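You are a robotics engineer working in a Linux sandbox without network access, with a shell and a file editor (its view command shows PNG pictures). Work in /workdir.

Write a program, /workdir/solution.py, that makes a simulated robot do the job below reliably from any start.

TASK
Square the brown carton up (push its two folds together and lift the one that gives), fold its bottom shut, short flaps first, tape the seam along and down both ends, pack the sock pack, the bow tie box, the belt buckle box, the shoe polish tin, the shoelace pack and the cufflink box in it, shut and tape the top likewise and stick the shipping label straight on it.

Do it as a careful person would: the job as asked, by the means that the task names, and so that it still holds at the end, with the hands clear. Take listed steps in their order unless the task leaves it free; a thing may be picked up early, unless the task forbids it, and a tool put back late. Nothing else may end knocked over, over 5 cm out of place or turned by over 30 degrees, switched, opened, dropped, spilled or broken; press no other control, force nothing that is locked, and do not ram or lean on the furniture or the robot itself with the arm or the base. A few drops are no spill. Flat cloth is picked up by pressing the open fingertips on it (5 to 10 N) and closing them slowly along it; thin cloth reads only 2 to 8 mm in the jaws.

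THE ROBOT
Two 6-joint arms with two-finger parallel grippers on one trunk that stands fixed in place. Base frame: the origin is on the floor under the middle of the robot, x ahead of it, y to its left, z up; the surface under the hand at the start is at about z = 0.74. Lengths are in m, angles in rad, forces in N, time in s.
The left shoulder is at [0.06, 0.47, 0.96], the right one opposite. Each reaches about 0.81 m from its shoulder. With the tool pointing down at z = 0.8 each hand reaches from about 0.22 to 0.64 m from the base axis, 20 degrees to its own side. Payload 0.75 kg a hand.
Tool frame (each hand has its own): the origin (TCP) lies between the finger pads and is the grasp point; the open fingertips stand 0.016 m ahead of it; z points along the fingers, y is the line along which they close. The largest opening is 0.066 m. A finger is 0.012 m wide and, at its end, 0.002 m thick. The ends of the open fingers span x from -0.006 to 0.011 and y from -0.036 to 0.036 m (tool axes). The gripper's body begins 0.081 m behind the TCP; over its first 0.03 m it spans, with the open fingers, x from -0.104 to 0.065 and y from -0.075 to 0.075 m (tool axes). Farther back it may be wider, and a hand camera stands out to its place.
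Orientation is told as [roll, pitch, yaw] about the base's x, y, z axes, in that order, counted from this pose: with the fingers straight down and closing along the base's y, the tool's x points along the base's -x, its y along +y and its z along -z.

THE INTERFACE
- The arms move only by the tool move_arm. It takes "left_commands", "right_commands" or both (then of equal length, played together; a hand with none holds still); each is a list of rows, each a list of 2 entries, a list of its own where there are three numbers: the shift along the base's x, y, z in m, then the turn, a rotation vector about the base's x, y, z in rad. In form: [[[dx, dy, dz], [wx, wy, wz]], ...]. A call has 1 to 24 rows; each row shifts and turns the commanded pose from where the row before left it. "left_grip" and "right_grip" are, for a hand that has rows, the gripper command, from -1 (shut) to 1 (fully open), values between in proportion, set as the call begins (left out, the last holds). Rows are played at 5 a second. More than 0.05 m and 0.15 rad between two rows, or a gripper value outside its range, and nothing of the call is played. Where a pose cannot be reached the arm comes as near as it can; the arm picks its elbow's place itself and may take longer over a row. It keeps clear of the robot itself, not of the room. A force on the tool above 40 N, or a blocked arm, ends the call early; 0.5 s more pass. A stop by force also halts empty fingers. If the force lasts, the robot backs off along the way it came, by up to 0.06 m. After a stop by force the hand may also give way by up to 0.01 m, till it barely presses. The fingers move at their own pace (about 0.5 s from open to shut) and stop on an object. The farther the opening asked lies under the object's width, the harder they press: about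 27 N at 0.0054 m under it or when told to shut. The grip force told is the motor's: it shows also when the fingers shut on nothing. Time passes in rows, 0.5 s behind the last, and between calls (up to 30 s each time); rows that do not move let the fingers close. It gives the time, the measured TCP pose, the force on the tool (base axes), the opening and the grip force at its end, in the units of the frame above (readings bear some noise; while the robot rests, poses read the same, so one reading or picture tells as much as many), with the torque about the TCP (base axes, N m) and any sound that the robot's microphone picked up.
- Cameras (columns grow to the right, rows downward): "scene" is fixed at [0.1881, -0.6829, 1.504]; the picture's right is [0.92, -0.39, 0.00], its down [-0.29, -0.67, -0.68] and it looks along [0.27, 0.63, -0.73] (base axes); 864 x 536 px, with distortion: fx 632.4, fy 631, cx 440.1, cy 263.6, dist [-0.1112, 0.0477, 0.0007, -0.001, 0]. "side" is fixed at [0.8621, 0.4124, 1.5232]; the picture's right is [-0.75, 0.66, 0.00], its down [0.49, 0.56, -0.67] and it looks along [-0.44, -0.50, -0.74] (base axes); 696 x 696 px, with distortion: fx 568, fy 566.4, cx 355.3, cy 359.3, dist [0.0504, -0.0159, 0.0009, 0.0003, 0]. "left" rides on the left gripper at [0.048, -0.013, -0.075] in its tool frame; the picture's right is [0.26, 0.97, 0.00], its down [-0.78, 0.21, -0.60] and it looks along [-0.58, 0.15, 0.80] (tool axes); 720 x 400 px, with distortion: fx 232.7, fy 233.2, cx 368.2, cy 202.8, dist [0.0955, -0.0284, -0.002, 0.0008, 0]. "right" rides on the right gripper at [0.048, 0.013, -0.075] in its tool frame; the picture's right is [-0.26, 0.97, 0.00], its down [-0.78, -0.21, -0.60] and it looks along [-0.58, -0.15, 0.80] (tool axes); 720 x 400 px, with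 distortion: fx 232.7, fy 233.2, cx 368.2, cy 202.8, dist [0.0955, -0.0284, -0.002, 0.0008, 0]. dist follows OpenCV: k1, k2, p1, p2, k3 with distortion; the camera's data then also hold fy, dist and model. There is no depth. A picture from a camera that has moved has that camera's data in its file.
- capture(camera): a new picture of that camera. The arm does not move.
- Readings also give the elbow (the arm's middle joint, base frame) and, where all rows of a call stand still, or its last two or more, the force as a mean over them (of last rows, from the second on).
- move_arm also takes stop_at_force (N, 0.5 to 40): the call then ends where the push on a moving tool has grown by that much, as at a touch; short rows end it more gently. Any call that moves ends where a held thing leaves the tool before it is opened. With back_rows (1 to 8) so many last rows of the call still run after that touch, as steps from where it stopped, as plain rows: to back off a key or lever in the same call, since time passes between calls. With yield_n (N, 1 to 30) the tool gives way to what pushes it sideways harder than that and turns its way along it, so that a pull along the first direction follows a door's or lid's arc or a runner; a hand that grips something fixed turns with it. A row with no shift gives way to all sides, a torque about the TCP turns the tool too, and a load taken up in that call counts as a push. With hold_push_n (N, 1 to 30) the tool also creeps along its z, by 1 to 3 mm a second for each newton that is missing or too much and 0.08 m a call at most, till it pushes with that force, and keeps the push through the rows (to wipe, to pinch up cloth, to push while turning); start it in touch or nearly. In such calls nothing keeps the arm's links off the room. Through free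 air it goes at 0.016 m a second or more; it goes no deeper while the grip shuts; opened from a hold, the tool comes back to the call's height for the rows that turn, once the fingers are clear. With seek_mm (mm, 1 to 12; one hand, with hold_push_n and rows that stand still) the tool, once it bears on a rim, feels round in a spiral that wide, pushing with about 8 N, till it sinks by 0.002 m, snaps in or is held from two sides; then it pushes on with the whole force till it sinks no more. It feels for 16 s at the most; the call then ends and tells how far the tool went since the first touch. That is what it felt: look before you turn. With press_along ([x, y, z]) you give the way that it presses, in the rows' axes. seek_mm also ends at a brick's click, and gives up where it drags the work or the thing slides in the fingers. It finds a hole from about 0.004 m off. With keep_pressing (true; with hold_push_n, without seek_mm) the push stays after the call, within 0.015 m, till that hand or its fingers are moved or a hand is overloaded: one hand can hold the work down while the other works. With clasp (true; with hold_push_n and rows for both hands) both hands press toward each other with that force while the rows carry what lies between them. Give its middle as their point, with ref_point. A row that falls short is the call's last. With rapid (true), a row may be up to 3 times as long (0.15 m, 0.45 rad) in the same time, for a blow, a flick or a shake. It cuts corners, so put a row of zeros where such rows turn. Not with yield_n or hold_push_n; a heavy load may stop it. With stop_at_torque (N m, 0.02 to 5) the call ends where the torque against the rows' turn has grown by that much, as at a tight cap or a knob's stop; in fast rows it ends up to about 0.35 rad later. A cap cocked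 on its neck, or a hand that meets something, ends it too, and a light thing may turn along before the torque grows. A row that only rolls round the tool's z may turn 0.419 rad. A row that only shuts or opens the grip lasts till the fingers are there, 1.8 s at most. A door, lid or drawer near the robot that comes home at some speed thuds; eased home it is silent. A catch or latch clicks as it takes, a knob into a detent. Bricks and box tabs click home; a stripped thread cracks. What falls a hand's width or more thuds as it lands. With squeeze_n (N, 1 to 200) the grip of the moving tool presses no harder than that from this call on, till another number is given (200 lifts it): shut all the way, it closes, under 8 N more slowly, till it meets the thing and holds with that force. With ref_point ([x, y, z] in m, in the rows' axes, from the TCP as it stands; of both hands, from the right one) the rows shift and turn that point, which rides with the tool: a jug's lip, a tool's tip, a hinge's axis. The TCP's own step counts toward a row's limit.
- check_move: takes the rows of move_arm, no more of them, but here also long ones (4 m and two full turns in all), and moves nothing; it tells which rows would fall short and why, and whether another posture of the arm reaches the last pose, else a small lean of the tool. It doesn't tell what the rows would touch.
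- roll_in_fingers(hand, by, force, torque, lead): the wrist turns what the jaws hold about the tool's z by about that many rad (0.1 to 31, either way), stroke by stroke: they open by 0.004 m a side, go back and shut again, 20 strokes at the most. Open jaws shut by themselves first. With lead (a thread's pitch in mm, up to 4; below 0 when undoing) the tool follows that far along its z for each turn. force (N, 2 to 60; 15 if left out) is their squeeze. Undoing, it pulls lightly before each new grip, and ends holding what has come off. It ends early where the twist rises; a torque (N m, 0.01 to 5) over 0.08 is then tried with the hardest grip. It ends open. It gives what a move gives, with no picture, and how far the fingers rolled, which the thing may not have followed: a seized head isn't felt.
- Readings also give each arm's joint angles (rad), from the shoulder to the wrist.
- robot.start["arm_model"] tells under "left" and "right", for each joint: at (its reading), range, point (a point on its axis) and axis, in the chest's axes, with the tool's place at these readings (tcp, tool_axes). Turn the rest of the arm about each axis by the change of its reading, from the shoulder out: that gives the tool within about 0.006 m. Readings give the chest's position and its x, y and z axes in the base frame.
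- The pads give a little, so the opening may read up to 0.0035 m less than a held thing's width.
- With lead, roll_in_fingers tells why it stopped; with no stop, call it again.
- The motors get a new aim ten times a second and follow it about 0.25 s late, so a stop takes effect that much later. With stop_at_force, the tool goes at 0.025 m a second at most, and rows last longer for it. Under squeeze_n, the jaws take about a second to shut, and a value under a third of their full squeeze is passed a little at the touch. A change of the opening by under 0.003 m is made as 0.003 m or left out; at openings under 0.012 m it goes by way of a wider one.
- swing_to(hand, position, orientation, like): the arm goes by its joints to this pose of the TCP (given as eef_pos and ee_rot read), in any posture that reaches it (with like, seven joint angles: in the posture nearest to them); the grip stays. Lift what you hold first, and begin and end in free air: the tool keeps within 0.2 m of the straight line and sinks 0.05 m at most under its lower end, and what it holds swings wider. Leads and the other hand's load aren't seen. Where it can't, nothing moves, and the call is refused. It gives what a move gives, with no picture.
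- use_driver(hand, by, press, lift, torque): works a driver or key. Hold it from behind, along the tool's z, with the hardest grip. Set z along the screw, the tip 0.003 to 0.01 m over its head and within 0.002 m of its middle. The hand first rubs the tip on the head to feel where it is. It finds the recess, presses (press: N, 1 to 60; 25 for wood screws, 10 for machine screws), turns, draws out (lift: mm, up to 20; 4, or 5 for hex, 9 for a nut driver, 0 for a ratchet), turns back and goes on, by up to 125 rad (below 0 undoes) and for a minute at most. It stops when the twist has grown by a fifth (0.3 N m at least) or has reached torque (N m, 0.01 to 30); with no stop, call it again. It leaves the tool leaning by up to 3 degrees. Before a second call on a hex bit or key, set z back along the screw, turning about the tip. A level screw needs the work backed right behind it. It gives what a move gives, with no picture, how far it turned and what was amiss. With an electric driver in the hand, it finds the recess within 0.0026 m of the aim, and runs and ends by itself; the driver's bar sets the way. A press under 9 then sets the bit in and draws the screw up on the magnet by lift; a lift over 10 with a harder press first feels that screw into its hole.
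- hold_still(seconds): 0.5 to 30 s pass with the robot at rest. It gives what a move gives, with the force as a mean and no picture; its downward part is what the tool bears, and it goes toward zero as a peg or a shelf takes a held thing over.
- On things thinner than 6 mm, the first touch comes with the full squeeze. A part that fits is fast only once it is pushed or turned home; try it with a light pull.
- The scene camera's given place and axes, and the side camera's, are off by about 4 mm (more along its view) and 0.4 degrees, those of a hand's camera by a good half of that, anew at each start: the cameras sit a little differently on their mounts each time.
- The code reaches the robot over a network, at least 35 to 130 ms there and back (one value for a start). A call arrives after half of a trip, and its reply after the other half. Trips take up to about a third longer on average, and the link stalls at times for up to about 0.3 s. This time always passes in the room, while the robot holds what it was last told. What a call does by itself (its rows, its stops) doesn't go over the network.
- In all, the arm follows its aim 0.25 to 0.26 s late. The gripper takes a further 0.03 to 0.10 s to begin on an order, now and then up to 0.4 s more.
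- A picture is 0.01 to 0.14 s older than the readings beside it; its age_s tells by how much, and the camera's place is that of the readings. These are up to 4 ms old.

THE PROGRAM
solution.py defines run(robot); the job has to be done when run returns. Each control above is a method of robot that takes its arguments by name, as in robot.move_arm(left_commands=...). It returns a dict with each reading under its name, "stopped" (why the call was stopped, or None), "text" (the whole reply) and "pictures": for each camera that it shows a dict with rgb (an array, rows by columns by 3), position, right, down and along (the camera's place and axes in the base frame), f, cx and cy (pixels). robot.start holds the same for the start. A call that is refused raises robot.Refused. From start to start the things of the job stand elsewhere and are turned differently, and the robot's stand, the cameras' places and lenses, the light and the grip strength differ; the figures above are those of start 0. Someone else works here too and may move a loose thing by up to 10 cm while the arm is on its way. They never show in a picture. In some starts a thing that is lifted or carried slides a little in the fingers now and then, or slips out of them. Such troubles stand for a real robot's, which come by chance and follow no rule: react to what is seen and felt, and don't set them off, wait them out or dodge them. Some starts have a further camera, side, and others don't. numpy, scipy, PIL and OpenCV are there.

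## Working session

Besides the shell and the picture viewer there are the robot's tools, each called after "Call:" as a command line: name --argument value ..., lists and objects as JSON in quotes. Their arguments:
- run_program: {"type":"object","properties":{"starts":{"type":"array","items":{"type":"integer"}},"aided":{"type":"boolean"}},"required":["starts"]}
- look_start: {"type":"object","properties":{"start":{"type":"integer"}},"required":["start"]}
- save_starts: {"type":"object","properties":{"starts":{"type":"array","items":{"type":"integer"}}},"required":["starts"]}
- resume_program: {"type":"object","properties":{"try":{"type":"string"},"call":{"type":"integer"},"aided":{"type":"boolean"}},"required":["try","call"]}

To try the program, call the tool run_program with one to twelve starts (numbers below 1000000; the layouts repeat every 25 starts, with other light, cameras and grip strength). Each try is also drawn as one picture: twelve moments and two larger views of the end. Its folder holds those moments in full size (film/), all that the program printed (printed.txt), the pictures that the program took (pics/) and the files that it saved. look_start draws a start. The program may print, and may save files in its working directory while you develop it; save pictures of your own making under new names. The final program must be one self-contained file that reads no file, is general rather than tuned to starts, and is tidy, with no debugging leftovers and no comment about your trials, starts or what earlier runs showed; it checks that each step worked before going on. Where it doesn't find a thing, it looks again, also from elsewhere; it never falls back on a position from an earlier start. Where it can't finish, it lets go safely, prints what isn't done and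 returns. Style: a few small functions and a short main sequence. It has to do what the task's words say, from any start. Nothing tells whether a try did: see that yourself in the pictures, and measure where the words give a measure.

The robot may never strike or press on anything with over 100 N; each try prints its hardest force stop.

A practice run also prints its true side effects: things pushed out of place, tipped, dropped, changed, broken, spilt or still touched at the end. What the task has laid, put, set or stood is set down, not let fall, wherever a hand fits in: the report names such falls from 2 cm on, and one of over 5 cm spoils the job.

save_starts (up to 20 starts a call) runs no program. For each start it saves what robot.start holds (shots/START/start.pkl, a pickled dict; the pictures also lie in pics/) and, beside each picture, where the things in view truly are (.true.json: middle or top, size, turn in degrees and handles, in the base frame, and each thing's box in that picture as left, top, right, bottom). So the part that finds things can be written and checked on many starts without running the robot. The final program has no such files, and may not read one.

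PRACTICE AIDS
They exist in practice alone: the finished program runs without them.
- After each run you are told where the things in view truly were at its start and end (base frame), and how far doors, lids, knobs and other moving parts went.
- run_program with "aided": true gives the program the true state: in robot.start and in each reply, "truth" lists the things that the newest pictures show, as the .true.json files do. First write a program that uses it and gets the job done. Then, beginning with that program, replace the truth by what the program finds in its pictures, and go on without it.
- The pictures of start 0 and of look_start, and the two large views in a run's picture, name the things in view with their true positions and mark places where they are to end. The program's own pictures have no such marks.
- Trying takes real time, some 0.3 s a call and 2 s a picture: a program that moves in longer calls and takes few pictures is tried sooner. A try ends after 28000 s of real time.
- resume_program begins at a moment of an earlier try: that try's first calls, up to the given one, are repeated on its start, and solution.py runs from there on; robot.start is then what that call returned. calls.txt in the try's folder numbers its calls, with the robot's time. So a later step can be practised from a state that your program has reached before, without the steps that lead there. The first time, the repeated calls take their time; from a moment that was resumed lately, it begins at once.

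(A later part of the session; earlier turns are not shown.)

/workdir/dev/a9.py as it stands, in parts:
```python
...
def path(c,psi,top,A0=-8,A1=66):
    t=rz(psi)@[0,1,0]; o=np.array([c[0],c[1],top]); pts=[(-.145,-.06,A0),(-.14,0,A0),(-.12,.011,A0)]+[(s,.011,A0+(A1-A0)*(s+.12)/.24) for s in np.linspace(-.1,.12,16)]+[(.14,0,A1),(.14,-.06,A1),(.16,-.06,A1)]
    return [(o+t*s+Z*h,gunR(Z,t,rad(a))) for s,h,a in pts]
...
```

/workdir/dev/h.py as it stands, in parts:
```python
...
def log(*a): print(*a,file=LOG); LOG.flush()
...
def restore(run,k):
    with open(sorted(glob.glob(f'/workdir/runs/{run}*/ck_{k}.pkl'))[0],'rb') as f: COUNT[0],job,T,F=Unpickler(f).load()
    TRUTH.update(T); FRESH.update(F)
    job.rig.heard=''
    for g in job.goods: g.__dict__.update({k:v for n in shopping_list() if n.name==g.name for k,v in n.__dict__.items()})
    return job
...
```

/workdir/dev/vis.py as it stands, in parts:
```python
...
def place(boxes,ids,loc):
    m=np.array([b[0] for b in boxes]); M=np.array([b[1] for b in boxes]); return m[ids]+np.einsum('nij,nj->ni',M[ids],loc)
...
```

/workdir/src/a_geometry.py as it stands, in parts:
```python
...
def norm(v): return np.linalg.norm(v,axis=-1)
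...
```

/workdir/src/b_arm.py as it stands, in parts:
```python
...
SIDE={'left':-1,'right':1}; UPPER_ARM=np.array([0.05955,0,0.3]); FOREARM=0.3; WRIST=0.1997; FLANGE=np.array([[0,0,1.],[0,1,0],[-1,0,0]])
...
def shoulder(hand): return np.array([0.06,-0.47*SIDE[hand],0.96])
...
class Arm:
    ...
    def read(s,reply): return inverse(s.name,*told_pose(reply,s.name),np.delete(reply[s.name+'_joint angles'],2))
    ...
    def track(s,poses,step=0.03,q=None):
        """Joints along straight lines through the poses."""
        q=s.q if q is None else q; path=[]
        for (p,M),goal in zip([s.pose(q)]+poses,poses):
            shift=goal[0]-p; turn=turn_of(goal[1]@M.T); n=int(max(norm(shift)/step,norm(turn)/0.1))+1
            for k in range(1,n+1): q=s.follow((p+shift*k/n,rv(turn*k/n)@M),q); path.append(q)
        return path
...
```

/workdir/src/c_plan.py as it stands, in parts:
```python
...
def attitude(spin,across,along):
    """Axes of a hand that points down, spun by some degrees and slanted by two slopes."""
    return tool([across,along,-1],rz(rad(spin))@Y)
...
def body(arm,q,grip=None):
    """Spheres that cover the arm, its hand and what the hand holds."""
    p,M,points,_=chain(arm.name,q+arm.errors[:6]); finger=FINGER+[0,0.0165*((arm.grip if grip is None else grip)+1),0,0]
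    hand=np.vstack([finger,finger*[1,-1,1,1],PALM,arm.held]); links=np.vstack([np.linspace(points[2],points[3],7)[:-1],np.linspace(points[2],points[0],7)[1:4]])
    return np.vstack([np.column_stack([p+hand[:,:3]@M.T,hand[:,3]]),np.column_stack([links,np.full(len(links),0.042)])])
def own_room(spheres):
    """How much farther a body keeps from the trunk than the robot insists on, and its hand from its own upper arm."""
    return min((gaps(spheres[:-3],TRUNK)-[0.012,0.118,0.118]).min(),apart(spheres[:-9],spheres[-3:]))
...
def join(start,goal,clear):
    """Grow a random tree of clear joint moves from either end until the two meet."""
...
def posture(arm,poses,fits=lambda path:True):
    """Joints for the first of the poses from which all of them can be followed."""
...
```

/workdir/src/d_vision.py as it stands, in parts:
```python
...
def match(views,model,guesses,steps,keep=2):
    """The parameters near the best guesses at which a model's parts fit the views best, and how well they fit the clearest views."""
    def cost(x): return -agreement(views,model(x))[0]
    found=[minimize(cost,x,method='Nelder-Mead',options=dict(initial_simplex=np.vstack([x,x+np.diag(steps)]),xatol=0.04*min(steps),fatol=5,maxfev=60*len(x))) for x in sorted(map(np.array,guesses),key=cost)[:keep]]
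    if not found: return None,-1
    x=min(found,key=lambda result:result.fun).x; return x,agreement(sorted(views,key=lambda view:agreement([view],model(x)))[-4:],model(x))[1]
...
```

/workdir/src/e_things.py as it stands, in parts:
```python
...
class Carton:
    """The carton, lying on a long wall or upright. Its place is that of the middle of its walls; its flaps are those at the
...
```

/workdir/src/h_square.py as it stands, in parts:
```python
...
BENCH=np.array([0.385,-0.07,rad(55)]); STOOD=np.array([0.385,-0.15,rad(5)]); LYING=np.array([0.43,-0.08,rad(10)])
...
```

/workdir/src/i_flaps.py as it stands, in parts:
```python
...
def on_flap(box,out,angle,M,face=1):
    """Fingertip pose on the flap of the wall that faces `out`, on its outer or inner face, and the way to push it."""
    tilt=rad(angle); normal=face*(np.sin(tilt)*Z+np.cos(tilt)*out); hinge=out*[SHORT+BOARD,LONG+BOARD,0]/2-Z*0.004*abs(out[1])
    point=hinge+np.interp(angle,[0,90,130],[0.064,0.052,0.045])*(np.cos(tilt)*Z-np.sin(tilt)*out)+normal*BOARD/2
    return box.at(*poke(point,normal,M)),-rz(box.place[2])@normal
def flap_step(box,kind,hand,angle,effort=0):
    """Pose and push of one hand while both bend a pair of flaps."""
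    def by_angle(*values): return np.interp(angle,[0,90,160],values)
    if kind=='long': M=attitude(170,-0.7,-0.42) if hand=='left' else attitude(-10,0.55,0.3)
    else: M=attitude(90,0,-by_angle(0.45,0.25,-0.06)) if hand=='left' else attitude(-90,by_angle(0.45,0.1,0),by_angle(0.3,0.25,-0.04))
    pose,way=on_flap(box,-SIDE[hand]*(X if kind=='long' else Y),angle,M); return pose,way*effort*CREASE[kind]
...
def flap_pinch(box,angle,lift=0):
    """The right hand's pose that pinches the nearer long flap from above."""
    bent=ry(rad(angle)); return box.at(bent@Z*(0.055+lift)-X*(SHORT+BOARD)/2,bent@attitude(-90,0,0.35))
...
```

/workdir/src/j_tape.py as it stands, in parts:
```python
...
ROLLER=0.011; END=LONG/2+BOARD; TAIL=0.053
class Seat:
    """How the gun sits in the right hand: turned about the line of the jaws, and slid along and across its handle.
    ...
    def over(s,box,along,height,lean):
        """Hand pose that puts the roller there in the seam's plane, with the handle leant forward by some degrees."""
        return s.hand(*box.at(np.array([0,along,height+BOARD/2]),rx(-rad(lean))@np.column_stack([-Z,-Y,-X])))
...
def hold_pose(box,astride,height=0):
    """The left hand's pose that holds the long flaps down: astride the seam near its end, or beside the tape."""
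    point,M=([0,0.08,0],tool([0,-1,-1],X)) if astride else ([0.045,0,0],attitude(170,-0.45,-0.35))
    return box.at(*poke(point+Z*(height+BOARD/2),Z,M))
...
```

```bash
cd /workdir && grep '^##' runs/085_start95/log.txt | cut -c1-200 | sed -n '/STEP 4/,$p' | head -42; awk '$1>=481 && $1<=520' runs/085_start95/log.txt | grep -v ' m l ' | cut -c1-150 | head -60
```

```text
## STEP 4 fold the bottom shut at call 366 726s
## 377 box 100233 U 0.90 1s [ 0.381 -0.074] 54.9 c89 [-16  -2 -20   0] ERR [1 1 0] 0.9 | ([0.329, -0.145, 0.879], -36.0, 90) wall 89 bot -16 0 -20 0 top 0 0 . 0
## 377 moved False
## 400 fold None 2s
## 414 box 167583 U 0.86 2s [ 0.382 -0.073] 53.9 c90 [-16  93 -21  93] ERR [1 2 0] -0.1 | ([0.33, -0.145, 0.879], -36.0, 90) wall 90 bot -16 94 -20 96 top -0 0 . 0
## 421 box 137250 U 0.88 1s [ 0.381 -0.073] 53.9 c90 [-15  93 -21  93] ERR [0 2 0] -0.1 | ([0.33, -0.145, 0.879], -36.0, 90) wall 90 bot -16 94 -20 96 top -0 0 . 0
## 421 moved False
## 439 fold None 1s
## 452 box 139850 U 0.79 2s [ 0.376 -0.073] 53.5 c90 [52 93 52 93] ERR [1 1 0] 0.5 | ([0.324, -0.144, 0.879], -37.0, 90) wall 91 bot 52 94 52 96 top 1 . . 0
## STEP 5 tape the bottom at call 452 812s
## 461 hold_down True 0s
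## 464 box 127170 U 0.74 1s [ 0.375 -0.073] 53.4 c90 [90 93 90 93] ERR [0 2 0] 0.4 | ([0.324, -0.145, 0.879], -37.0, 90) wall 91 bot 90 94 90 96 top 1 0 0 0
## 464 moved False
## 469 tape gun True 0.77 0.4s [ 0.577 -0.453  0.101] ERR [-2  1] 2
## 472 tape gun True 0.72 0.4s [ 0.577 -0.453  0.105] ERR [-2  1] 2
## 481 seat [ 0.259  0.    -0.001] 0.43
## 490 feel_wall -0.12349999999999997 0s
## 495 feel_wall -0.10349999999999995 0s
## 516 roll_up False 0s
## 531 tape gun True 0.70 0.4s [ 0.58  -0.452  0.128] ERR [-2  2] 1
## 546 box 140808 U 0.76 2s [ 0.385 -0.057] 49.1 c91 [53 92 53 93] ERR [1 1 0] 0.1 | ([0.328, -0.125, 0.879], -41.0, 90) wall 90 bot 54 94 53 96 top 1 0 . 0
## 550 tape_gaps 18 0s
## 555 tape_gaps 17 0s
## 560 tape_gaps 17 0s
## 566 tape_gaps 17 0s
## 571 tape_gaps 17 0s
## 579 hold_down True 0s
## 582 box 125427 U 0.73 1s [ 0.385 -0.059] 48.7 c91 [90 92 90 93] ERR [1 1 0] -0.3 | ([0.328, -0.126, 0.879], -41.0, 90) wall 90 bot 90 94 90 96 top . 0 0 0
## 582 moved False
## 586 tape gun True 0.75 0.4s [ 0.58  -0.452  0.127] ERR [-2  1] 1
## 595 seat [ 0.275 -0.     0.   ] 0.47
## 603 feel_wall -0.12749999999999997 0s
## 606 feel_wall -0.11549999999999996 0s
## 634 roll_up True 0s
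## TROUBLE 643 Unreachable('the right hand cannot reach [0.2  0.1  1.06]') do>tape>lay_tape>g>roll_down>servo>go>track>follow>solve
## 655 tape gun True 0.75 0.5s [ 0.578 -0.453  0.13 ] ERR [-3  1] 1
## 671 box 144168 U 0.83 2s [ 0.385 -0.058] 49.1 c91 [89 92 90 93] ERR [2 1 0] 0.1 | ([0.328, -0.126, 0.879], -41.0, 90) wall 90 bot 90 97 91 96 top 1 0 . 0
## 679 hold_down True 0s
## 682 box 123393 U 0.72 1s [ 0.387 -0.063] 49.3 c91 [90 92 90 93] ERR [2 0 0] 0.3 | ([0.33, -0.129, 0.879], -41.0, 90) wall 90 bot 90 97 91 96 top 1 0 0 0
## 682 moved False
## 686 tape gun True 0.76 0.4s [ 0.578 -0.454  0.13 ] ERR [-2  1] 1
## 695 seat [ 0.277 -0.     0.   ] 0.47
481 capture left
482 m r at [ 0.548 -0.2    1.096] err [-2 -3  1] rot [-1  0 -5] push [0. 0. 0.] w 0.022 q [ 0.34  0.36  1.11  0.49  1.21 -0.6 ] F [-13.4, -5.2, -10.7]
483 m r at [ 0.548 -0.197  1.064] err [-2  0  2] rot [ 3 -3 10] push [0. 0. 0.] w 0.022 q [ 0.34  0.36  1.22  0.53  1.11 -0.67] F [11.7, 4.2, 0.4]
484 m r at [ 0.542 -0.193  1.056] err [ 0 -2 -6] rot [-2 10 -6] push [0. 0. 0.] w 0.022 q [ 0.36  0.35  1.25  0.51  1.09 -0.65] F [15.9, 4.9, -1.5]
486 m r at [ 0.538 -0.19   1.056] err [-1 -1 -6] rot [-9 12 -1] push [-0.  0.  0.] w 0.022 q [ 0.37  0.34  1.26  0.5   1.09 -0.64] F [14.0, 4.9, -3.0]
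487 m r at [ 0.535 -0.187  1.058] err [ 0 -1 -4] rot [-7  7  0] push [-0.  0.  0.] w 0.022 q [ 0.38  0.33  1.27  0.5   1.08 -0.64] F [14.8, 5.0, -1.2]
488 m r at [ 0.534 -0.187  1.06 ] err [ 1 -3 -3] rot [-8  1 -5] push [-1.1  0.8  0. ] w 0.022 q [ 0.38  0.32  1.28  0.5   1.07 -0.63] F [16.4, 3.1, -2
489 m r at [ 0.529 -0.183  1.062] err [ 0 -1  0] rot [-5 -2  0] push [-2.1  1.6  0. ] w 0.022 q [ 0.39  0.31  1.29  0.5   1.06 -0.63] F [17.1, 2.4, -1
490 m r at [ 0.524 -0.178  1.061] err [-2  1 -2] rot [0 1 6] push [-3.2  2.4  0. ] w 0.0229 q [ 0.4   0.3   1.31  0.5   1.05 -0.63] F [17.3, 2.4, -1.7
491 m r at [ 0.523 -0.177  1.061] err [ 0 -1 -1] rot [ 2 -1  2] push [-3.2  2.4  0. ] w 0.0229 q [ 0.41  0.3   1.32  0.5   1.05 -0.62] F [15.1, 1.7, -
492 m r at [ 0.519 -0.175  1.06 ] err [ 0 -1 -2] rot [-5  6  1] push [-3.2  2.4  0. ] w 0.0232 q [ 0.42  0.29  1.32  0.49  1.05 -0.61] F [17.8, 2.9, -
493 m r at [ 0.518 -0.174  1.06 ] err [ 2 -2 -2] rot [-4  2 -1] push [-3.2  2.4  0. ] w 0.0232 q [ 0.42  0.29  1.33  0.49  1.04 -0.6 ] F [18.0, 2.2, -
494 m r at [ 0.516 -0.174  1.062] err [ 3 -4 -1] rot [-5 -7 -2] push [-3.2  2.4  0. ] w 0.0232 q [ 0.43  0.28  1.34  0.48  1.03 -0.6 ] F [18.5, 1.4, -
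495 m r at [ 0.514 -0.173  1.063] err [ 4 -6  0] rot [ -7 -15  -6] push [-3.2  2.4  0. ] w 0.0236 q [ 0.43  0.27  1.35  0.48  1.02 -0.6 ] F [20.0, 1.9
496 m r at [ 0.512 -0.169  1.072] err [ 2 -2  2] rot [ -3 -12   5] push [-3.2  2.4  0. ] w 0.0245 q [ 0.44  0.27  1.32  0.48  1.05 -0.59] F [8.9, -4.2
497 m r at [ 0.51  -0.166  1.078] err [0 1 0] rot [ -3 -13  11] push [-3.2  2.4  0. ] w 0.0251 q [ 0.44  0.27  1.31  0.47  1.06 -0.58] F [8.4, -3.9, -
498 m r at [ 0.509 -0.167  1.086] err [-1  0  0] rot [-10  -9  10] push [-3.2  2.4  0. ] w 0.0251 q [ 0.44  0.27  1.28  0.45  1.09 -0.56] F [7.9, -4.7
499 m r at [ 0.508 -0.167  1.093] err [-2  0 -1] rot [-8 -7 12] push [-3.2  2.4  0. ] w 0.0254 q [ 0.45  0.27  1.25  0.45  1.12 -0.55] F [3.2, -6.7, -
500 m r at [ 0.507 -0.166  1.103] err [-3  1  1] rot [-4 -4 19] push [-3.2  2.4  0. ] w 0.026 q [ 0.45  0.27  1.22  0.45  1.15 -0.54] F [-4.7, -10.8, 
501 m r at [ 0.508 -0.165  1.084] err [-1  2  2] rot [ 0 -2  5] push [-3.2  2.4  0. ] w 0.026 q [ 0.45  0.27  1.28  0.46  1.09 -0.55] F [14.6, 0.5, -0
502 m r at [ 0.508 -0.165  1.062] err [-2  2  0] rot [ 3 -5  6] push [-3.2  2.4  0. ] w 0.026 q [ 0.45  0.27  1.36  0.49  1.02 -0.59] F [8.3, -1.4, 0.
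503 m r at [ 0.507 -0.165  1.07 ] err [-2  2  0] rot [ 0 -5 15] push [-3.2  2.4  0. ] w 0.026 q [ 0.45  0.27  1.33  0.48  1.05 -0.59] F [-0.7, -6.6, -
504 m r at [ 0.507 -0.165  1.076] err [-3  2 -3] rot [-4 -2 14] push [-3.2  2.4  0. ] w 0.026 q [ 0.45  0.27  1.31  0.47  1.07 -0.57] F [3.6, -4.9, -9
505 m r at [ 0.507 -0.167  1.082] err [-3  0 -4] rot [-8  4 10] push [-3.2  2.4  0. ] w 0.026 q [ 0.45  0.27  1.29  0.46  1.1  -0.55] F [1.3, -5.1, -8
506 m r at [ 0.507 -0.166  1.09 ] err [-3  1 -4] rot [-6  1 16] push [-3.2  2.4  0. ] w 0.026 q [ 0.45  0.27  1.26  0.46  1.12 -0.55] F [-3.4, -5.9, -
507 m r at [ 0.508 -0.166  1.096] err [-2  1 -6] rot [-11   7  13] push [-3.2  2.4  0. ] w 0.026 q [ 0.45  0.27  1.23  0.45  1.15 -0.53] F [-6.6, -7.9
508 m r at [ 0.509 -0.166  1.077] err [-1  1 -5] rot [-8 10  9] push [-3.2  2.4  0. ] w 0.026 q [ 0.44  0.27  1.29  0.47  1.09 -0.56] F [15.8, 2.9, 0.
509 m r at [ 0.509 -0.166  1.06 ] err [-1  1 -2] rot [-2  6 13] push [-3.2  2.4  0. ] w 0.026 q [ 0.44  0.27  1.35  0.49  1.03 -0.6 ] F [9.0, 0.2, -1.
510 m r at [ 0.509 -0.167  1.063] err [-1  0 -7] rot [-4 11  5] push [-3.2  2.4  0. ] w 0.026 q [ 0.44  0.28  1.34  0.48  1.04 -0.58] F [6.1, -1.4, -9
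511 m r at [ 0.509 -0.167  1.075] err [-1  0 -3] rot [-7 11  7] push [-3.2  2.4  0. ] w 0.026 q [ 0.44  0.27  1.3   0.47  1.08 -0.56] F [5.5, -1.6, -9
512 m r at [ 0.509 -0.166  1.083] err [-1  1 -3] rot [1 5 3] push [-3.2  2.4  0. ] w 0.026 q [ 0.44  0.27  1.28  0.47  1.09 -0.55] F [5.5, -1.4, -9.0]
513 m r at [ 0.51  -0.167  1.091] err [ 0  0 -3] rot [ 4  5 -6] push [-3.2  2.4  0. ] w 0.026 q [ 0.44  0.27  1.26  0.46  1.11 -0.53] F [2.4, -2.3, -1
514 m r at [ 0.509 -0.167  1.101] err [-1  0 -1] rot [-3  4  5] push [-3.2  2.4  0. ] w 0.026 q [ 0.44  0.27  1.22  0.45  1.15 -0.52] F [-6.4, -7.5, -
515 m r at [ 0.508 -0.167  1.081] err [-1  0 -2] rot [-6  4  4] push [-3.2  2.4  0. ] w 0.026 q [ 0.44  0.27  1.29  0.46  1.09 -0.55] F [16.5, 4.4, -1
516 m r at [ 0.509 -0.166  1.064] err [-1  1  2] rot [ 3 -5  5] push [-3.2  2.4  0. ] w 0.026 q [ 0.44  0.27  1.35  0.49  1.02 -0.59] F [8.7, 1.0, 0.1
518 m r at [ 0.509 -0.171  1.109] err [ 0 -5 -5] rot [-12  -4  -2] push [0. 0. 0.] w 0.0251 q [ 0.44  0.26  1.2   0.44  1.17 -0.52] F [-7.8, -4.5, -9.
519 m r at [ 0.431 -0.25   1.132] err [-4 -1 -2] rot [-1  6  4] push [0. 0. 0.] w 0.022 q [ 0.32 -0.08  1.58  0.52  1.2  -0.65] F [10.4, 4.8, -0.6]
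```

```bash
cd /workdir && cat dev/wall.py; cat rows; sed -n '/^481 capture/,/^517 /p' runs/085_start95/log.txt | grep -v '^[0-9]* m l ' | awk '{ if ($0 ~ /rip|!!|##/) printf "%s\n",$0; else printf "\n%s w%s ",$1,$0 ~ / w / ? gensub(/.* w ([0-9.]+) .*/,"\\1",1):"" }' | tr -s '\n' ' ' | cut -c1-2000
```

```text
import re,sys,glob
for run in sys.argv[1:]:
  for d in sorted(glob.glob(f'/workdir/runs/{run}*')):
    L=open(d+'/log.txt').read().split('\n'); n=0
    for i,l in enumerate(L):
        if re.match(r'## \d+ seat',l) and (n:=n+1)<6:
            out=[]; w0=None
            for m in L[i+1:i+200]:
                if ' m r ' in m:
                    w=float(re.search(r' w ([\d.]+)',m).group(1)); w0=w0 or w; z=float(re.search(r'at \[\s*\S+\s+\S+\s+([\d.]+)',m).group(1)); out.append('%d'%round((w-w0)*1e4)+('^' if len(out)>3 and z-zl>0.005 else 'v' if len(out)>3 and z-zl<-0.005 else '')); zl=z
                    if re.search(r'push \[\S*\s+\S*\s+-[56]',m): out[-1]='_'
                elif 'feel_wall' in m or 'roll_up' in m or 'hold_down' in m: out[-1]+='|'
                elif 'heard' in m or m.strip()=='rip': out[-1]+='R'*bool(re.search(r'\brip',m))+'S'*('snap' in m)
                if 'roll_down' in m or 'tape gun' in m: break
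            print(d.split('_')[-1][5:],l.split()[1],' '.join(out[3:]).replace('_ ','_'))
#!/bin/bash
# rows RUN A B [q]: log rows
cd /workdir; awk -v a=$2 -v b=$3 '{n=($1=="##"||$1=="!!"||$1=="#t")?$2:$1; if(n+0>0)c=n+0} c>=a&&c<=b' $(ls -d runs/$1*|tail -1)/log.txt | { [ -z "$4" ] && sed 's/ q \[[^]]*\]//' || cat; } | tr -s ' ' | sed 's/\[ /[/g;s/ \]/]/g;s/0\.\([0-9]\)/.\1/g;s/push \[-\?0\. -\?0\. -\?0\.\] //;s/ rot \[[^]]*\]//' | cut -c1-${W:-150}
 481 w ## 481 seat [ 0.259 0. -0.001] 0.43 482 w0.022 483 w0.022 484 w0.022 486 w0.022 487 w0.022 488 w0.022 489 w0.022 490 w0.0229 ## 490 feel_wall -0.12349999999999997 0s 491 w0.0229 492 w0.0232 493 w0.0232 494 w0.0232 495 w0.0236 ## 495 feel_wall -0.10349999999999995 0s 496 w0.0245 rip 497 w0.0251 498 w0.0251 499 w0.0254 500 w0.026 501 w0.026 502 w0.026 503 w0.026 504 w0.026 505 w0.026 506 w0.026 507 w0.026 508 w0.026 509 w0.026 510 w0.026 511 w0.026 512 w0.026 513 w0.026 514 w0.026 515 w0.026 516 w0.026 ## 516 roll_up False 0s 
```

```bash
cd /workdir && python3 dev/wall.py 085 | cut -c1-230; grep -h "G=" /dev/null; ./sm 085 | grep ==
```

```text
83 367 0 0 0 0 6|| 6^R 6^ 10^R 10 10^ 10^R 10^ 10^ 0^ 0 0 _R __R __R _R __R __R| _R __R __R _R| 10 0 0v 6 6vR 10vR 10 10v 13 13^
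83 852 0 0 0 0 6R|| 10^RS 10^ 10^R 10^ 10^ 10^ 10^R 6^ 0^ 0 0 ___R __R _R _R __R _R| _R __R __R _R| 3 0 0v 6R 13v 13vR 13 13 10^
85 380 0 0 0 0 3R| 6| 7 8^ 8^R 10^ 10^R 10^ 10^ 7^ -1^ 0 0 _R __R _R _R __R _R _R _R| _R _R __R __R| 0 0 0v 4R 6 8vR 8vR 8 8 10v 8
85 850 0 0 0 0 1RS 4| 8| 11^RS 11^ 11^R 11^ 11^ 11^R 11^ 10^R 0^ 0v 0 ___R _R _R _R __R _R _R| _R __R _R __R| 0 0 0v 6vR 6v 7v 8 8R 8v 8vRS 8
89 355 0 0 0 0 9|| 9^R 9^ 9^R 9^ 9^ 9^R 12^ 6^ 0^ 0 0 _R __R __R _R __R _R _R| _R __R _R __R| 3 0 0v 12R 15 15v 15vR 15v 15^
89 822 0 0 0 3| 6R 9| 12^RS 12^ 12^R 12^ 12^R 12^ 12^ 9^ 0^ 0 0 _R __R _R __R _R _R __R| _R __R _R __R| 0 0 0v 9R 15v 15vR 15 15 15v
90 335 0 0 0 0 2 2 6|| 10^ 10R 10^ 12^R 12^ 14^R 14^ 14^ 12^R 0 0 ___R _R _R _R __R _R _| _R __R __R _R| 0 0 -2v 2R 2 2vR 2v 2vR 2v 2v 2^
90 859 0 0 0 0 4R| 6| 8^ 8^RS 12^ 12^ 12^ 12^R 12^ 12^ 0^ 0R 0 ___R _R ___R _R _R _R| _R __R _R __R| 0 0 0v 2R 4 4vR 4v 4v 4vR 6 6RS
91 453 0 0 0 0 1R 3| 9| 12 12^ 12^R 12^ 12^R 12^ 12^ 12^R 0 0 0 ___R __R _R __R _R _R| _R __R _R __R| 0 0 0v 1R 1 1vR 1v 1 3vR 3v 4v 4
91 922 0 0 0 0 3R| 6RS| 6^RS 6^ 8^R 8^ 8^R 8^ 9^ 6^ 0 0 0 _R __R __R _R __R _R _R| _R __R _R __R| 0 0 0v 1vR 0v 1R 1 1v 1vR 1vRS 1v 1
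95 481 0 0 0 0 9| 9 12 12 12 16| 25^R 31^ 31^ 34^ 40^ 40v 40v 40^ 40^ 40^ 40^ 40^ 40v 40v 40 40^ 40^ 40^ 40^ 40v 40v| 31^ 0^S -3v -3v -3v 0v 0v 307 307^
95 595 0 0 0 3| 12 12 15| 15^ 15^R 15^ 15^ 19^ 19vR 28v 37^ 37^ 37^ 37^ 37 37^ 37^ 19^ 3^ 0 0 _RS __R __R __R __R _| ___R __R
95 695 0 0 3| 6 12 15| 15^R 15^ 15^R 15^ 15^ 15^R 15^ 15^ 0^R 0 0 ___R __R __R _R __R| _R ____R
95 787 0 0 0 6| 15| 15^R 15^ 15^R 15^ 15^ 15^R 15^ 12^ 0^ 0 0 _R __R __R _R _R ___R| __R ___R
95 877 0 0 0 3| 12 12 15| 15^R 15^ 15^R 19^ 19^ 19R 22 15^ 0^ 0 0 _R __R __R __R _R __R| _R __R __R
96 380 0 0 2 2 10|| 10^R 10^ 10^R 10 10^ 10^R 10^ 10^ 2^R 0v 0 ___R __R _R __R __R| _R __R _R __R| 2 2 0v 8vR 12 12v 12R 12v 14v 12
96 846 0 0 0 2 10RS|| 12^RS 12^ 12^ 12^ 12^ 12^ 12^ 2^ 0^ 0 0 _R __R _R __R ___R _R| _R _R __R __R| 2 0 0v 8vR 8 10v 10 10vR 12v 12
97 365 0 0 0 0 8|| 11^ 11^R 11^ 11^ 11^ 11v 11v 15^ 15^ 15^ 15^R 15^ 19^R 19^ 19^ 11^ 4 0 _R __R _R __R _R __R _R| _R __R __R _R| 11 8 11v 15vR 15v 15 15v 15v 15^
97 850 0 0 0 0 8R|| 8^RS 8^ 8^ 8^R 8^R 8^ 8^ 8^ 0^ 0 0 _R __R _R _R __R __R _R| _R _R __R __R| 0 0 0v 8R 19v 19R 19 19
98 372 0 0 0 0R 3| 9| 9^ 9^ 12^R 12^ 12^ 12^R 12^ 9^R 0 0 0 ___R _R _R _R __R _R _R| _R __R _R __R| 3 0 0v 9^R 6 9v 9vR 9v 9v
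98 525 0 0 0 6|| 9^R 9^ 9^R 9^ 9^ 9^R 9^ 9^R 0^ 0 0 ___R __R _R _R _R __R| _R __R _R __R| 0 0 0v 6R 6 6vR 6v 6vR 9v 9
99 367 0 0 0 0 3| 6 12 12 12 15| 26^R 35^ 35^ 35 35^ 35v 35v 38^ 38^ 38^ 38^ 38^ 38v 38v 38^ 38^ 38^ 38^ 38^ 38v 38v| 32^ 0^S 0^ 0v 0v -3v 308 308^
99 481 0 0 0 0 6| 9 9 12| 15^R 18^ 21^R 21 26^ 26R 26^ 24^ 0^ 0 0 _R __R _R _R __R _R _R _R| _R __R __R _R| 12 9 0v 15RS 15 15 21v 18^
99 619 0 0 0 0 6| 9 12 12 12 24| 32^ 32 35^ 35 35^ 35v 35v 38^ 38 38^ 38^ 38^ 38v 38v 38^ 38^ 38^ 38 38^ 38v 38v| 32^ -3^ 0v 0v 0v 0v -3 308v 308^
99 746 0 0 0 3| 12| 15^ 15^R 15^ 15^ 15^ 15v 15v 15^ 15^ 15^ 15^R 15^ 18^R 18 15^ 3^ 3 3 _R __R __R _R __R _R _R| _R ___R _R _| 21R 18 0v 15R 18 21v 21 21^
99 1245 0 0 0 0 6R| 6 12| 15^RS 15^ 15^R 15^ 15^ 15^R 15^ 15 0^ 0 0 _R __R ___R _R _R _R _R| _R __R __R _R| 0 -3 0v 9vR 9 9v 9 12vR 12vRS 9^
== runs/085_start83 G=26.0
== runs/085_start85 G=33.3
== runs/085_start89 G=25.2
== runs/085_start90 G=32.7
== runs/085_start91 G=33.3
== runs/085_start92 G=17.7
== runs/085_start93 G=32.9
== runs/085_start95 G=21.7
== runs/085_start96 G=26.5
== runs/085_start97 G=25.3
== runs/085_start98 G=33.1
== runs/085_start99 G=22.4
```

```bash
cd /workdir && for r in 078 079 080 081 082 083; do ./sm $r | grep == | sed 's/== runs.//' | awk '{split($2,a,"="); if (a[2]<24.5) print $1,a[2]}'; done | sort -k2 -n | while read d g; do python3 dev/wall.py $d | sed "s/^/$g ${d:0:3} /" | sed 's/ _.*//' | cut -c1-150; done
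```

```text
20.2 079 1 834 0 0 0 1 6 14 13^ 13^ 13^ 13^ 0 0^ 0v 0^ 0v 0v 0 0 0 0 1 4 11 10 13 14^ 14^ 14^ 14^ 0 0^ 0v 0^ 0v 0v 0 0 0 0 1 4 10 12 12 13 13 16 20^R 
20.2 079 1 853 0 0 0 1 4 11 10 13 14^ 14^ 14^ 14^ 0 0^ 0v 0^ 0v 0v 0 0 0 0 1 4 10 12 12 13 13 16 20^R 20^ 21^R 23^ 0 0^S 0v 0^ 1v 1v 0v 1v 310 310^
20.2 079 1 875 0 0 0 1 4 10 12 12 13 13 16 20^R 20^ 21^R 23^ 0 0^S 0v 0^ 1v 1v 0v 1v 310 310^
20.4 078 1 840 0 0 1 3 11^ 11^ 11^ 12^ 11^ 7^ 1^ 0R 0
20.4 078 1 975 0 0 0 2 10 12^ 12^ 12 12^ 12^ 6^ 0^ 0 0
20.4 078 1 1116 0 0 0 2 13 12^R 12^ 12R 12^ 12^ 5^ 0^ 0 0
23.9 083 53 349 0 0 3 5 14|| 14^ 14^R 14^R 14^ 14^ 14^ 14^ 3^ 3 3
24.1 081 36 328 0 0 0 3| 6 6 13| 13^ 13^R 13^R 13^ 17^ 17^R 13^ 0^ 0 0
24.1 081 36 774 0 0 0 3| 6R 10| 13^ 13^RS 13^R 13^ 13^ 13^R 6^ 0^ 0 0
24.1 081 36 916 0 0 0 3R| 13| 17^ 17^ 17^ 17^ 13v 13v 13^ 13^RS 13^ 17^ 17^ 17^ 10^ 0^ 0 0
24.1 081 36 1061 0 0 0 3R| 13| 13^ 13^RS 13^ 13^ 13^ 13^ 3^ 0^ 0 0
24.2 082 69 399 0 0 0 0 6| 13| 13^R 13^ 13^R 13^ 13^R 13^ 10^ 0^ 0 0
24.2 082 69 860 0 0 0 0 6R| 10| 13^RS 13^ 13^R 13^ 13^R 13^ 13^ 0^ 0 0
```

```bash
cd /workdir && for r in 07 080 081 082 083; do ./sm $r | grep == ; done | awk '{split($3,a,"="); if (a[2]<21) print $2,a[2]}' | tr '\n' ';'; cat > /tmp/t3.py <<'E'
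exec(open('/workdir/dev/lib.py').read())
job=restore('085_start95',5); right=job.rig.right; right.errors*=0
def far(place,slip,sealed,where):
    p,M=Seat(right,(slip,0,0.003)).over(Carton(place,True,sealed),*where); return norm(p-M[:,2]*WRIST-shoulder('right'))
W=[(-END-0.03,0.03,-8),(-END-0.03,-TAIL,-8),(0,ROLLER,0),(END-0.008,ROLLER,63),(END+0.017,-0.004,63),(END+ROLLER,-TAIL,63),(END+0.04,-TAIL,63),(END+0.017,-0.004,57),(END+0.017,-0.004,69)]
for sealed in (False,True):
  for slip in (0,0.15,0.3): print(sealed,slip,np.array([far(BENCH,slip,sealed,w) for w in W]))
for d in ([0.01,0,0],[0,0.01,0],[0,0,0.1]): print(d,np.array([far(BENCH+d,0.3,False,w)-far(BENCH,0.3,False,w) for w in W]))
E
python3 /tmp/t3.py; grep '^##' runs/085_start98/log.txt | cut -c1-200 | sed -n '/STEP 5/,/TROUBLE/p'
```

```text
runs/070_start24 0.2;runs/073_start0 0.2;runs/074_start0 0.1;runs/078_start1 20.4;runs/079_start1 20.2;runs/080_start1 16.2;runs/083_start59 0.2;runs/083_start62 16.5;False 0 [0.538 0.496 0.465 0.514 0.526 0.511 0.532 0.521 0.531]
False 0.15 [0.565 0.522 0.495 0.544 0.556 0.541 0.561 0.551 0.561]
False 0.3 [0.593 0.549 0.524 0.573 0.586 0.57  0.591 0.58  0.591]
True 0 [0.496 0.465 0.418 0.495 0.511 0.503 0.524 0.501 0.52 ]
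True 0.15 [0.522 0.489 0.447 0.524 0.54  0.532 0.552 0.53  0.549]
True 0.3 [0.549 0.514 0.476 0.554 0.569 0.56  0.581 0.559 0.579]
[0.01, 0, 0] [ 0.008  0.008  0.006 -0.001 -0.002 -0.002 -0.002 -0.001 -0.002]
[0, 0.01, 0] [0.003 0.003 0.005 0.009 0.009 0.01  0.01  0.009 0.01 ]
[0, 0, 0.1] [ 0.021  0.023  0.005 -0.037 -0.038 -0.039 -0.04  -0.036 -0.039]
## STEP 5 tape the bottom at call 342 678s
## 355 hold_down True 0s
## 358 box 120662 U 0.86 1s [ 0.376 -0.068] 54.0 c90 [90 95 90 98] ERR [ 1 -2  0] 0.0 | ([0.323, -0.136, 0.879], -36.0, 90) wall 90 bot 91 95 90 96 top 2 0 -0 0
## 358 moved False
## 363 tape gun True 0.68 0.4s [ 0.527 -0.486  0.111] ERR [-2 -5] 1
## 372 seat [ 0.247 -0.002  0.001] 0.46
## 381 feel_wall -0.12349999999999997 0s
## 382 feel_wall -0.11949999999999997 0s
## 403 roll_up True 0s
## 419 hold_down True 0s
## TROUBLE 429 Unreachable('the right hand cannot reach [0.12 0.12 1.01]') do>tape>lay_tape>g>roll_down>go>track>follow>solve
```

```bash
cd /workdir && cat > /tmp/t4.py <<'E'
import re,glob
for d in sorted(glob.glob('/workdir/runs/085*')):
    L=open(d+'/log.txt').read().split('\n'); C={}
    for l in open(d+'/calls.txt'):
        m=re.match(r'\s*(\d+)\D.*?([\d.]+) s',l)
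        if m: C[int(m[1])]=float(m[2])
    n=0
    for i,l in enumerate(L):
        m=re.match(r'## (\d+) seat \[\s*(\S+)',l)
        if m and (n:=n+1)<3:
            out=[]
            for k in L[i::-1]:
                g=re.match(r'(\d+) (\w) r at .* w ([\d.]+) q (\[.*?\])',k)
                if g:
                    if float(g[3])>0.03: break
                    q=[float(x) for x in g[4][1:-1].split()]; out.append((int(g[1]),g[2],q))
            out=out[::-1]; t0=C.get(out[0][0],0)
            print(d[-2:],m[2],' '.join('%s%.0f(%.1f %.1f %.1f)'%(w,C.get(c,0)-t0,*q[3:]) for c,w,q in out))
E
head -3 runs/085_start95/calls.txt; python3 /tmp/t4.py
```

```text
1 1.0 s swing_to
2 5.7 s move_arm
3 6.6 s swing_to
83 0.253 m0(2.4 0.5 0.3) m2(2.3 0.8 0.2) m8(1.2 1.0 -0.6) m10(0.8 1.0 -0.8) m12(0.7 1.1 -0.7)
83 0.245 m0(2.3 0.5 0.4) m2(2.3 0.8 0.3) m8(1.1 0.8 -0.8) m9(0.9 0.8 -1.0) m11(0.8 0.8 -0.9)
85 0.317 m0(1.9 0.3 0.9) m2(2.3 0.6 0.5) m4(1.8 0.6 0.7) m9(1.0 0.9 -0.5) m11(0.8 1.0 -0.8) m12(0.8 1.0 -0.7)
85 0.334 m0(1.8 0.3 1.0) m2(2.3 0.6 0.5) m8(1.1 0.8 -0.7) m10(0.8 0.8 -0.9) m10(0.9 0.8 -1.0)
89 0.067 m0(2.2 0.4 0.5) m2(2.3 0.7 0.4) m4(1.8 0.7 0.6) m9(0.9 1.0 -0.5) m11(0.7 1.0 -0.7) m12(0.7 1.1 -0.7)
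89 0.145 m0(2.1 0.4 0.6) m2(2.3 0.7 0.4) m4(1.8 0.7 0.6) m9(1.1 0.8 -0.5) m12(0.8 0.8 -0.9) m13(0.8 0.8 -0.9)
90 0.084 m0(2.6 0.2 0.4) m2(2.8 0.6 0.2) m6(3.0 0.9 -0.5) m12(0.7 1.0 -0.7)
90 0.01 m0(2.5 0.2 0.5) m2(2.8 0.6 0.2) m7(1.8 1.5 -0.6) m11(1.3 0.8 -1.0) m14(0.8 0.8 -0.9)
91 0.145 m0(2.9 0.4 0.1) m2(2.9 0.7 0.1) m8(1.7 0.8 -0.5) m11(0.9 0.9 -0.9) m13(0.7 1.0 -0.7)
91 -0.006 m0(2.9 0.3 0.1) m2(2.9 0.7 0.1) m8(1.7 0.7 -0.6) m11(0.9 0.8 -1.0) m13(0.8 0.8 -0.9)
95 0.259 m0(2.7 0.3 0.3) m2(2.8 0.6 0.1) m7(1.9 1.5 -0.5) m12(0.8 0.9 -0.8) m13(0.7 1.0 -0.7)
95 0.275 m0(2.5 0.3 0.5) m2(2.7 0.6 0.2) m7(1.8 1.5 -0.5) m12(0.9 0.8 -0.8) m13(0.6 0.9 -0.6)
96 0.287 m0(-2.9 0.5 -0.1) m2(-2.9 0.8 -0.0) m8(-0.5 1.0 -0.6) m10(0.3 1.0 -0.8) m11(0.6 1.0 -0.7)
96 0.288 m0(-2.8 0.5 -0.1) m2(-2.7 0.8 -0.1) m8(-0.4 0.8 -0.8) m9(0.1 0.9 -1.0) m11(0.8 0.8 -0.9)
97 0.128 m0(2.6 0.4 0.3) m2(2.6 0.7 0.2) m4(2.0 0.7 0.5) m9(1.3 1.0 -0.7) m11(1.2 1.0 -0.9) m13(0.7 1.0 -0.7)
97 0.108 m0(2.5 0.3 0.3) m2(2.6 0.7 0.2) m4(2.0 0.7 0.4) m9(1.1 0.8 -0.7) m11(0.9 0.8 -1.0) m12(0.8 0.8 -0.9)
98 0.247 m0(2.5 0.4 0.3) m2(2.6 0.7 0.2) m4(2.0 0.7 0.5) m10(1.3 0.9 -0.7) m11(1.1 1.0 -0.9) m13(0.6 1.0 -0.7)
98 0.004 m0(2.5 0.3 0.3) m2(2.5 0.7 0.2) m4(1.9 0.7 0.5) m10(0.9 0.9 -0.6) m11(0.8 0.9 -0.8) m13(0.6 1.0 -0.7)
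99 0.24 m0(2.8 0.5 0.1) m2(2.7 0.8 0.1) m8(1.6 1.0 -0.7) m10(1.2 1.1 -0.9) m12(0.6 1.0 -0.7)
99 0.227 m0(2.8 0.5 0.1) m2(2.7 0.8 0.1) m8(1.6 0.7 0.0) m9(1.4 0.6 0.0) m13(0.6 1.0 -0.7)
```

```bash
cd /workdir && cat src/k_label.py | head -60; cat > /tmp/t3.py <<'E'
exec(open('/workdir/dev/lib.py').read())
job=restore('085_start95',5); rig=job.rig; rig.right.errors*=0; rig.left.errors*=0
def rep(hand,poses):
    arm=rig.arms[hand]; far=max(norm(p-M[:,2]*WRIST-shoulder(hand)) for p,M in poses)
    try: q=posture(arm,poses); path=np.array([q]+arm.track(poses[1:],q=q)); return '%3.0f/%2.0f/%2.0f'%(far*1000,1000*min(own_room(body(arm,q,0)) for q in path),100*np.abs(path[:,4]).min())
    except Unreachable: return '%3.0f/  -  '%(far*1000)
def table(place):
    out=[]
    for sealed in (False,True):
        box=Carton(place,True,sealed); row=[]
        for kind,deep,rest in (('short',160,-35),('long',90,-43)):
            for hand in SIDE: row.append(rep(hand,[flap_step(box,kind,hand,a)[0] for a in np.linspace(rest,deep,12)]))
        row.append(rep('left',[hold_pose(box,True,0.075),hold_pose(box,True)])); row.append(rep('left',[hold_pose(box,False,0.04),hold_pose(box,False)]))
        row.append(rep('left',[on_flap(box,X,a,attitude(-90,-0.3,-0.5),-1)[0] for a in (35,0,-40)])); row.append(rep('right',[flap_pinch(box,a) for a in (0,-40)]))
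        for slip in (0,0.33):
            s=Seat(rig.right,(slip,0,0.003)); row.append(rep('right',[s.over(box,*w) for w in [(-END-0.03,-0.02,-8),(-END-0.03,-TAIL,-8),(-END,0.019,-8),(0,ROLLER,0)]])); row.append(rep('right',[s.over(box,*w) for w in [(0,ROLLER,0),(END-0.008,ROLLER,63),(END+0.017,-0.004,63),(END+ROLLER,-TAIL,63)]]))
        print(np.r_[place[:2],np.degrees(place[2])],*row)
print('shortL shortR longL longR astride beside inside pinch | far0 near0 far33 near33')
for d in ([0,0,0],[0,-0.012,0],[0,0,3],[0,-0.01,2],[-0.005,-0.01,3]): table(BENCH+np.array(d)*[1,1,rad(1)])
E
python3 /tmp/t3.py
```

```text
SECTION='The label'
PINCH=0.014; BESIDE=0.042
def label_grasp(label,spin,flip,pitch,back=0,lift=0):
    """A hand's pose at the label's free end, or some way back from it."""
    p,K=label.frame(); M=K@ry(pitch)@rz(spin)@tool(X,flip*Z); return p+K@[PINCH-label.size[0]/2-back,0,label.height+lift]-M@TIP,M
def label_lay(box,spin,flip,slope,back=0):
    """That hand's pose while the label's far end rests in its place beside the seam and the label has that slope."""
    free=(Label.size[0]-PINCH)*0.985; M=rz(-np.pi/2)@ry(rad(31)/np.cos(spin)**0.5)@rz(spin)@tool(X,flip*Z)
    tip=np.array([BESIDE,free*np.cos(rad(slope))-Label.size[0]/2+back,BOARD/2+0.003+free*np.sin(rad(slope))+0.3*back]); return box.at(tip-M@TIP,M)
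def label_way(label,grip):
    """On to the label, and back and up with it."""
    return [label_grasp(label,*grip,*step) for step in ((0.04,0),(0.02,0),(0,0),(0.01,0.002),(0.04,0.012),(0.07,0.06),(0.08,0.12))]
def plan_label(job):
    """The arm and the grasp (spin, flip, pitch) that have the most room to take the label and can lay it; the left arm if it can."""
    stacked=stack(job.around(job.label)); grips=[(spin,flip,pitch) for spin in rad(np.arange(-60,61,15)) for flip in (1,-1) for pitch in rad([18,28,38])]
    for arm in job.rig.arms.values():
        def merit(grip): return min(room_for(arm,pose,stacked,-0.3) for pose in label_way(job.label,grip)[::2])-0.01*abs(grip[0])-0.01*grip[2]
        for grip in sorted(grips,key=merit,reverse=True):
            if merit(grip)<-0.015: break
            with contextlib.suppress(Unreachable):
                posture(arm,label_way(job.label,grip)); posture(arm,[label_lay(job.box,*grip[:2],slope) for slope in (42,7)]); return arm,grip
    raise Trouble('there is no room to take the label')
def take_label(job):
    """Draw the label off its feeder; returns the arm that holds it, and the spin and the flip of the grasp."""
    rig=job.rig; label=job.label; job.park(); job.look_for(label,rig.left,True)
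    arm,grip=plan_label(job); way=label_way(label,grip); job.park(rig.other(arm)); travel(rig,arm,way,job.around(),-0.3)
    rig.settle(arm); rig.steer(**{arm.name:way[1:3]}); rig.settle(arm); rig.grip(arm,-1); rig.go(0.01,**{arm.name:way[3:]})
    arm.held=np.array([[0,0,0.05,0.045],[0,-0.02*grip[1],0.09,0.045]]); return arm,grip[:2]
def dab_pose(box,arm,x,y,height=0):
    return box.at(*poke(np.array([BESIDE+x,y,BOARD/2+height]),Z,attitude(0,0.55,0.15) if arm.name=='right' else attitude(170,-0.45,-0.3)))
def dab(job,arm,x,y):
    """Press the fingertips on the label at a point given from its middle."""
    rig=job.rig; arm.push=NO_PUSH; rig.go(**{arm.name:up(arm.pose(),0.012)}); rig.steer(**{arm.name:[dab_pose(job.box,arm,x,y,0.01)]})
    arm.push=-7*Z; rig.go(**{arm.name:[dab_pose(job.box,arm,x,y)]*3})
def lay_label(job,arm,grip):
    """Lower the label on to the carton from its far end, pin it there with the other hand, let go and dab it down all over."""
    rig=job.rig; other=rig.other(arm); box=job.box
    for _ in range(2):
        way=[label_lay(box,*grip,slope) for slope in (42,32,22,12,7)]; travel(rig,arm,[up(way[0],0.03)]+way,job.around(job.label))
        if not job.box_moved(): break
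    rig.settle(arm); rig.steer(**{arm.name:way}); arm.let_go()
    travel(rig,other,[dab_pose(box,other,0,*where) for where in ((-0.045,0.04),(-0.045,0),(0.05,0))],job.around(job.label),-1); dab(job,other,0,-0.045); dab(job,other,0,-0.02)
    off=label_lay(box,*grip,7,0.06); rig.grip(arm,-0.75); arm.relax(); rig.go(0.005,**{arm.name:[off,up(off,0.04)]}); job.park(arm)
    for y in np.linspace(-0.046,0.046,5):
        for x in (-0.024,0,0.024): dab(job,other,x,y)
    other.relax(); rig.go(**{other.name:up(other.pose(),0.05)})
def label_skew(job):
    """By how many degrees the label on the carton is off the line of the seam, or None if it does not show there."""
    rig=job.rig; job.look_at_box(1,1); box=job.box; views=look(rig,rig.right,box.at(X*BESIDE)[0],SPYING,job.around()); job.park()
    def model(x): return [(LIGHT,[corners((*box.at(np.array([x[0],x[1],BOARD/2]),rz(x[2])),np.r_[Label.size[::-1]/2,0]))])]
    (across,along,skew),share=match(views+[rig.shoot('scene')],model,[(BESIDE,0,0)],[0.005,0.005,0.05])
    return np.degrees(abs(skew)) if share>0.5 and np.hypot(across-BESIDE,along)<0.04 else None
def stick_label(job):
    for _ in range(3):
        if job.label.skew is None: bring_back(job,0.035); lay_label(job,*take_label(job)); job.label.skew=label_skew(job)
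    if job.label.skew is None: raise Trouble('the label does not show on the carton')
    if job.label.skew>5: raise Trouble(f'the label sits {job.label.skew:.0f} degrees askew')
shortL shortR longL longR astride beside inside pinch | far0 near0 far33 near33
[ 0.385 -0.07  55.   ] 569/130/102 549/146/127 548/146/95 428/130/79 476/128/61 564/146/105 547/146/100 489/121/73 517/146/65 526/103/57 579/146/117 592/112/110
[ 0.385 -0.07  55.   ] 554/85/78 534/146/106 524/146/78 401/112/59 447/63/48 540/146/85 522/146/76 459/103/58 476/146/39 511/21/32 535/146/89 575/30/83
[ 0.385 -0.082 55.   ] 579/130/104 542/146/127 556/146/96 422/128/79 486/128/63 573/146/107 556/146/101 482/117/75 514/146/65 515/103/56 575/146/116 580/112/108
[ 0.385 -0.082 55.   ] 565/85/80 526/146/106 532/146/79 393/108/59 458/63/50 549/146/87 531/146/78 452/99/60 473/146/40 499/21/31 531/146/88 563/30/81
[ 0.385 -0.07  58.   ] 571/128/105 554/146/132 540/146/90 433/132/83 483/125/67 559/146/101 544/146/96 494/123/79 529/146/67 506/103/56 589/146/118 572/112/107
[ 0.385 -0.07  58.   ] 556/82/82 538/146/110 516/146/73 405/116/63 454/59/54 535/146/81 518/146/73 464/107/64 490/146/43 490/21/29 546/146/90 554/30/81
[ 0.385 -0.08  57.   ] 579/129/106 547/146/130 549/146/92 426/130/82 489/126/67 568/146/104 552/146/99 486/121/79 522/146/67 504/103/56 582/146/117 569/112/107
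[ 0.385 -0.08  57.   ] 564/83/83 530/146/109 526/146/76 397/111/61 461/61/54 544/146/84 527/146/75 456/103/64 482/146/42 487/21/29 539/146/89 551/30/81
[ 0.38 -0.08 58.  ] 578/123/107 545/146/131 543/146/89 424/129/82 490/123/69 563/146/102 548/146/97 484/120/80 522/146/67 498/103/55 582/146/116 563/112/106
[ 0.38 -0.08 58.  ] 563/80/84 528/146/109 520/146/73 395/111/62 462/55/57 539/146/81 523/146/73 454/102/65 482/146/43 481/21/28 538/146/89 546/30/80
```

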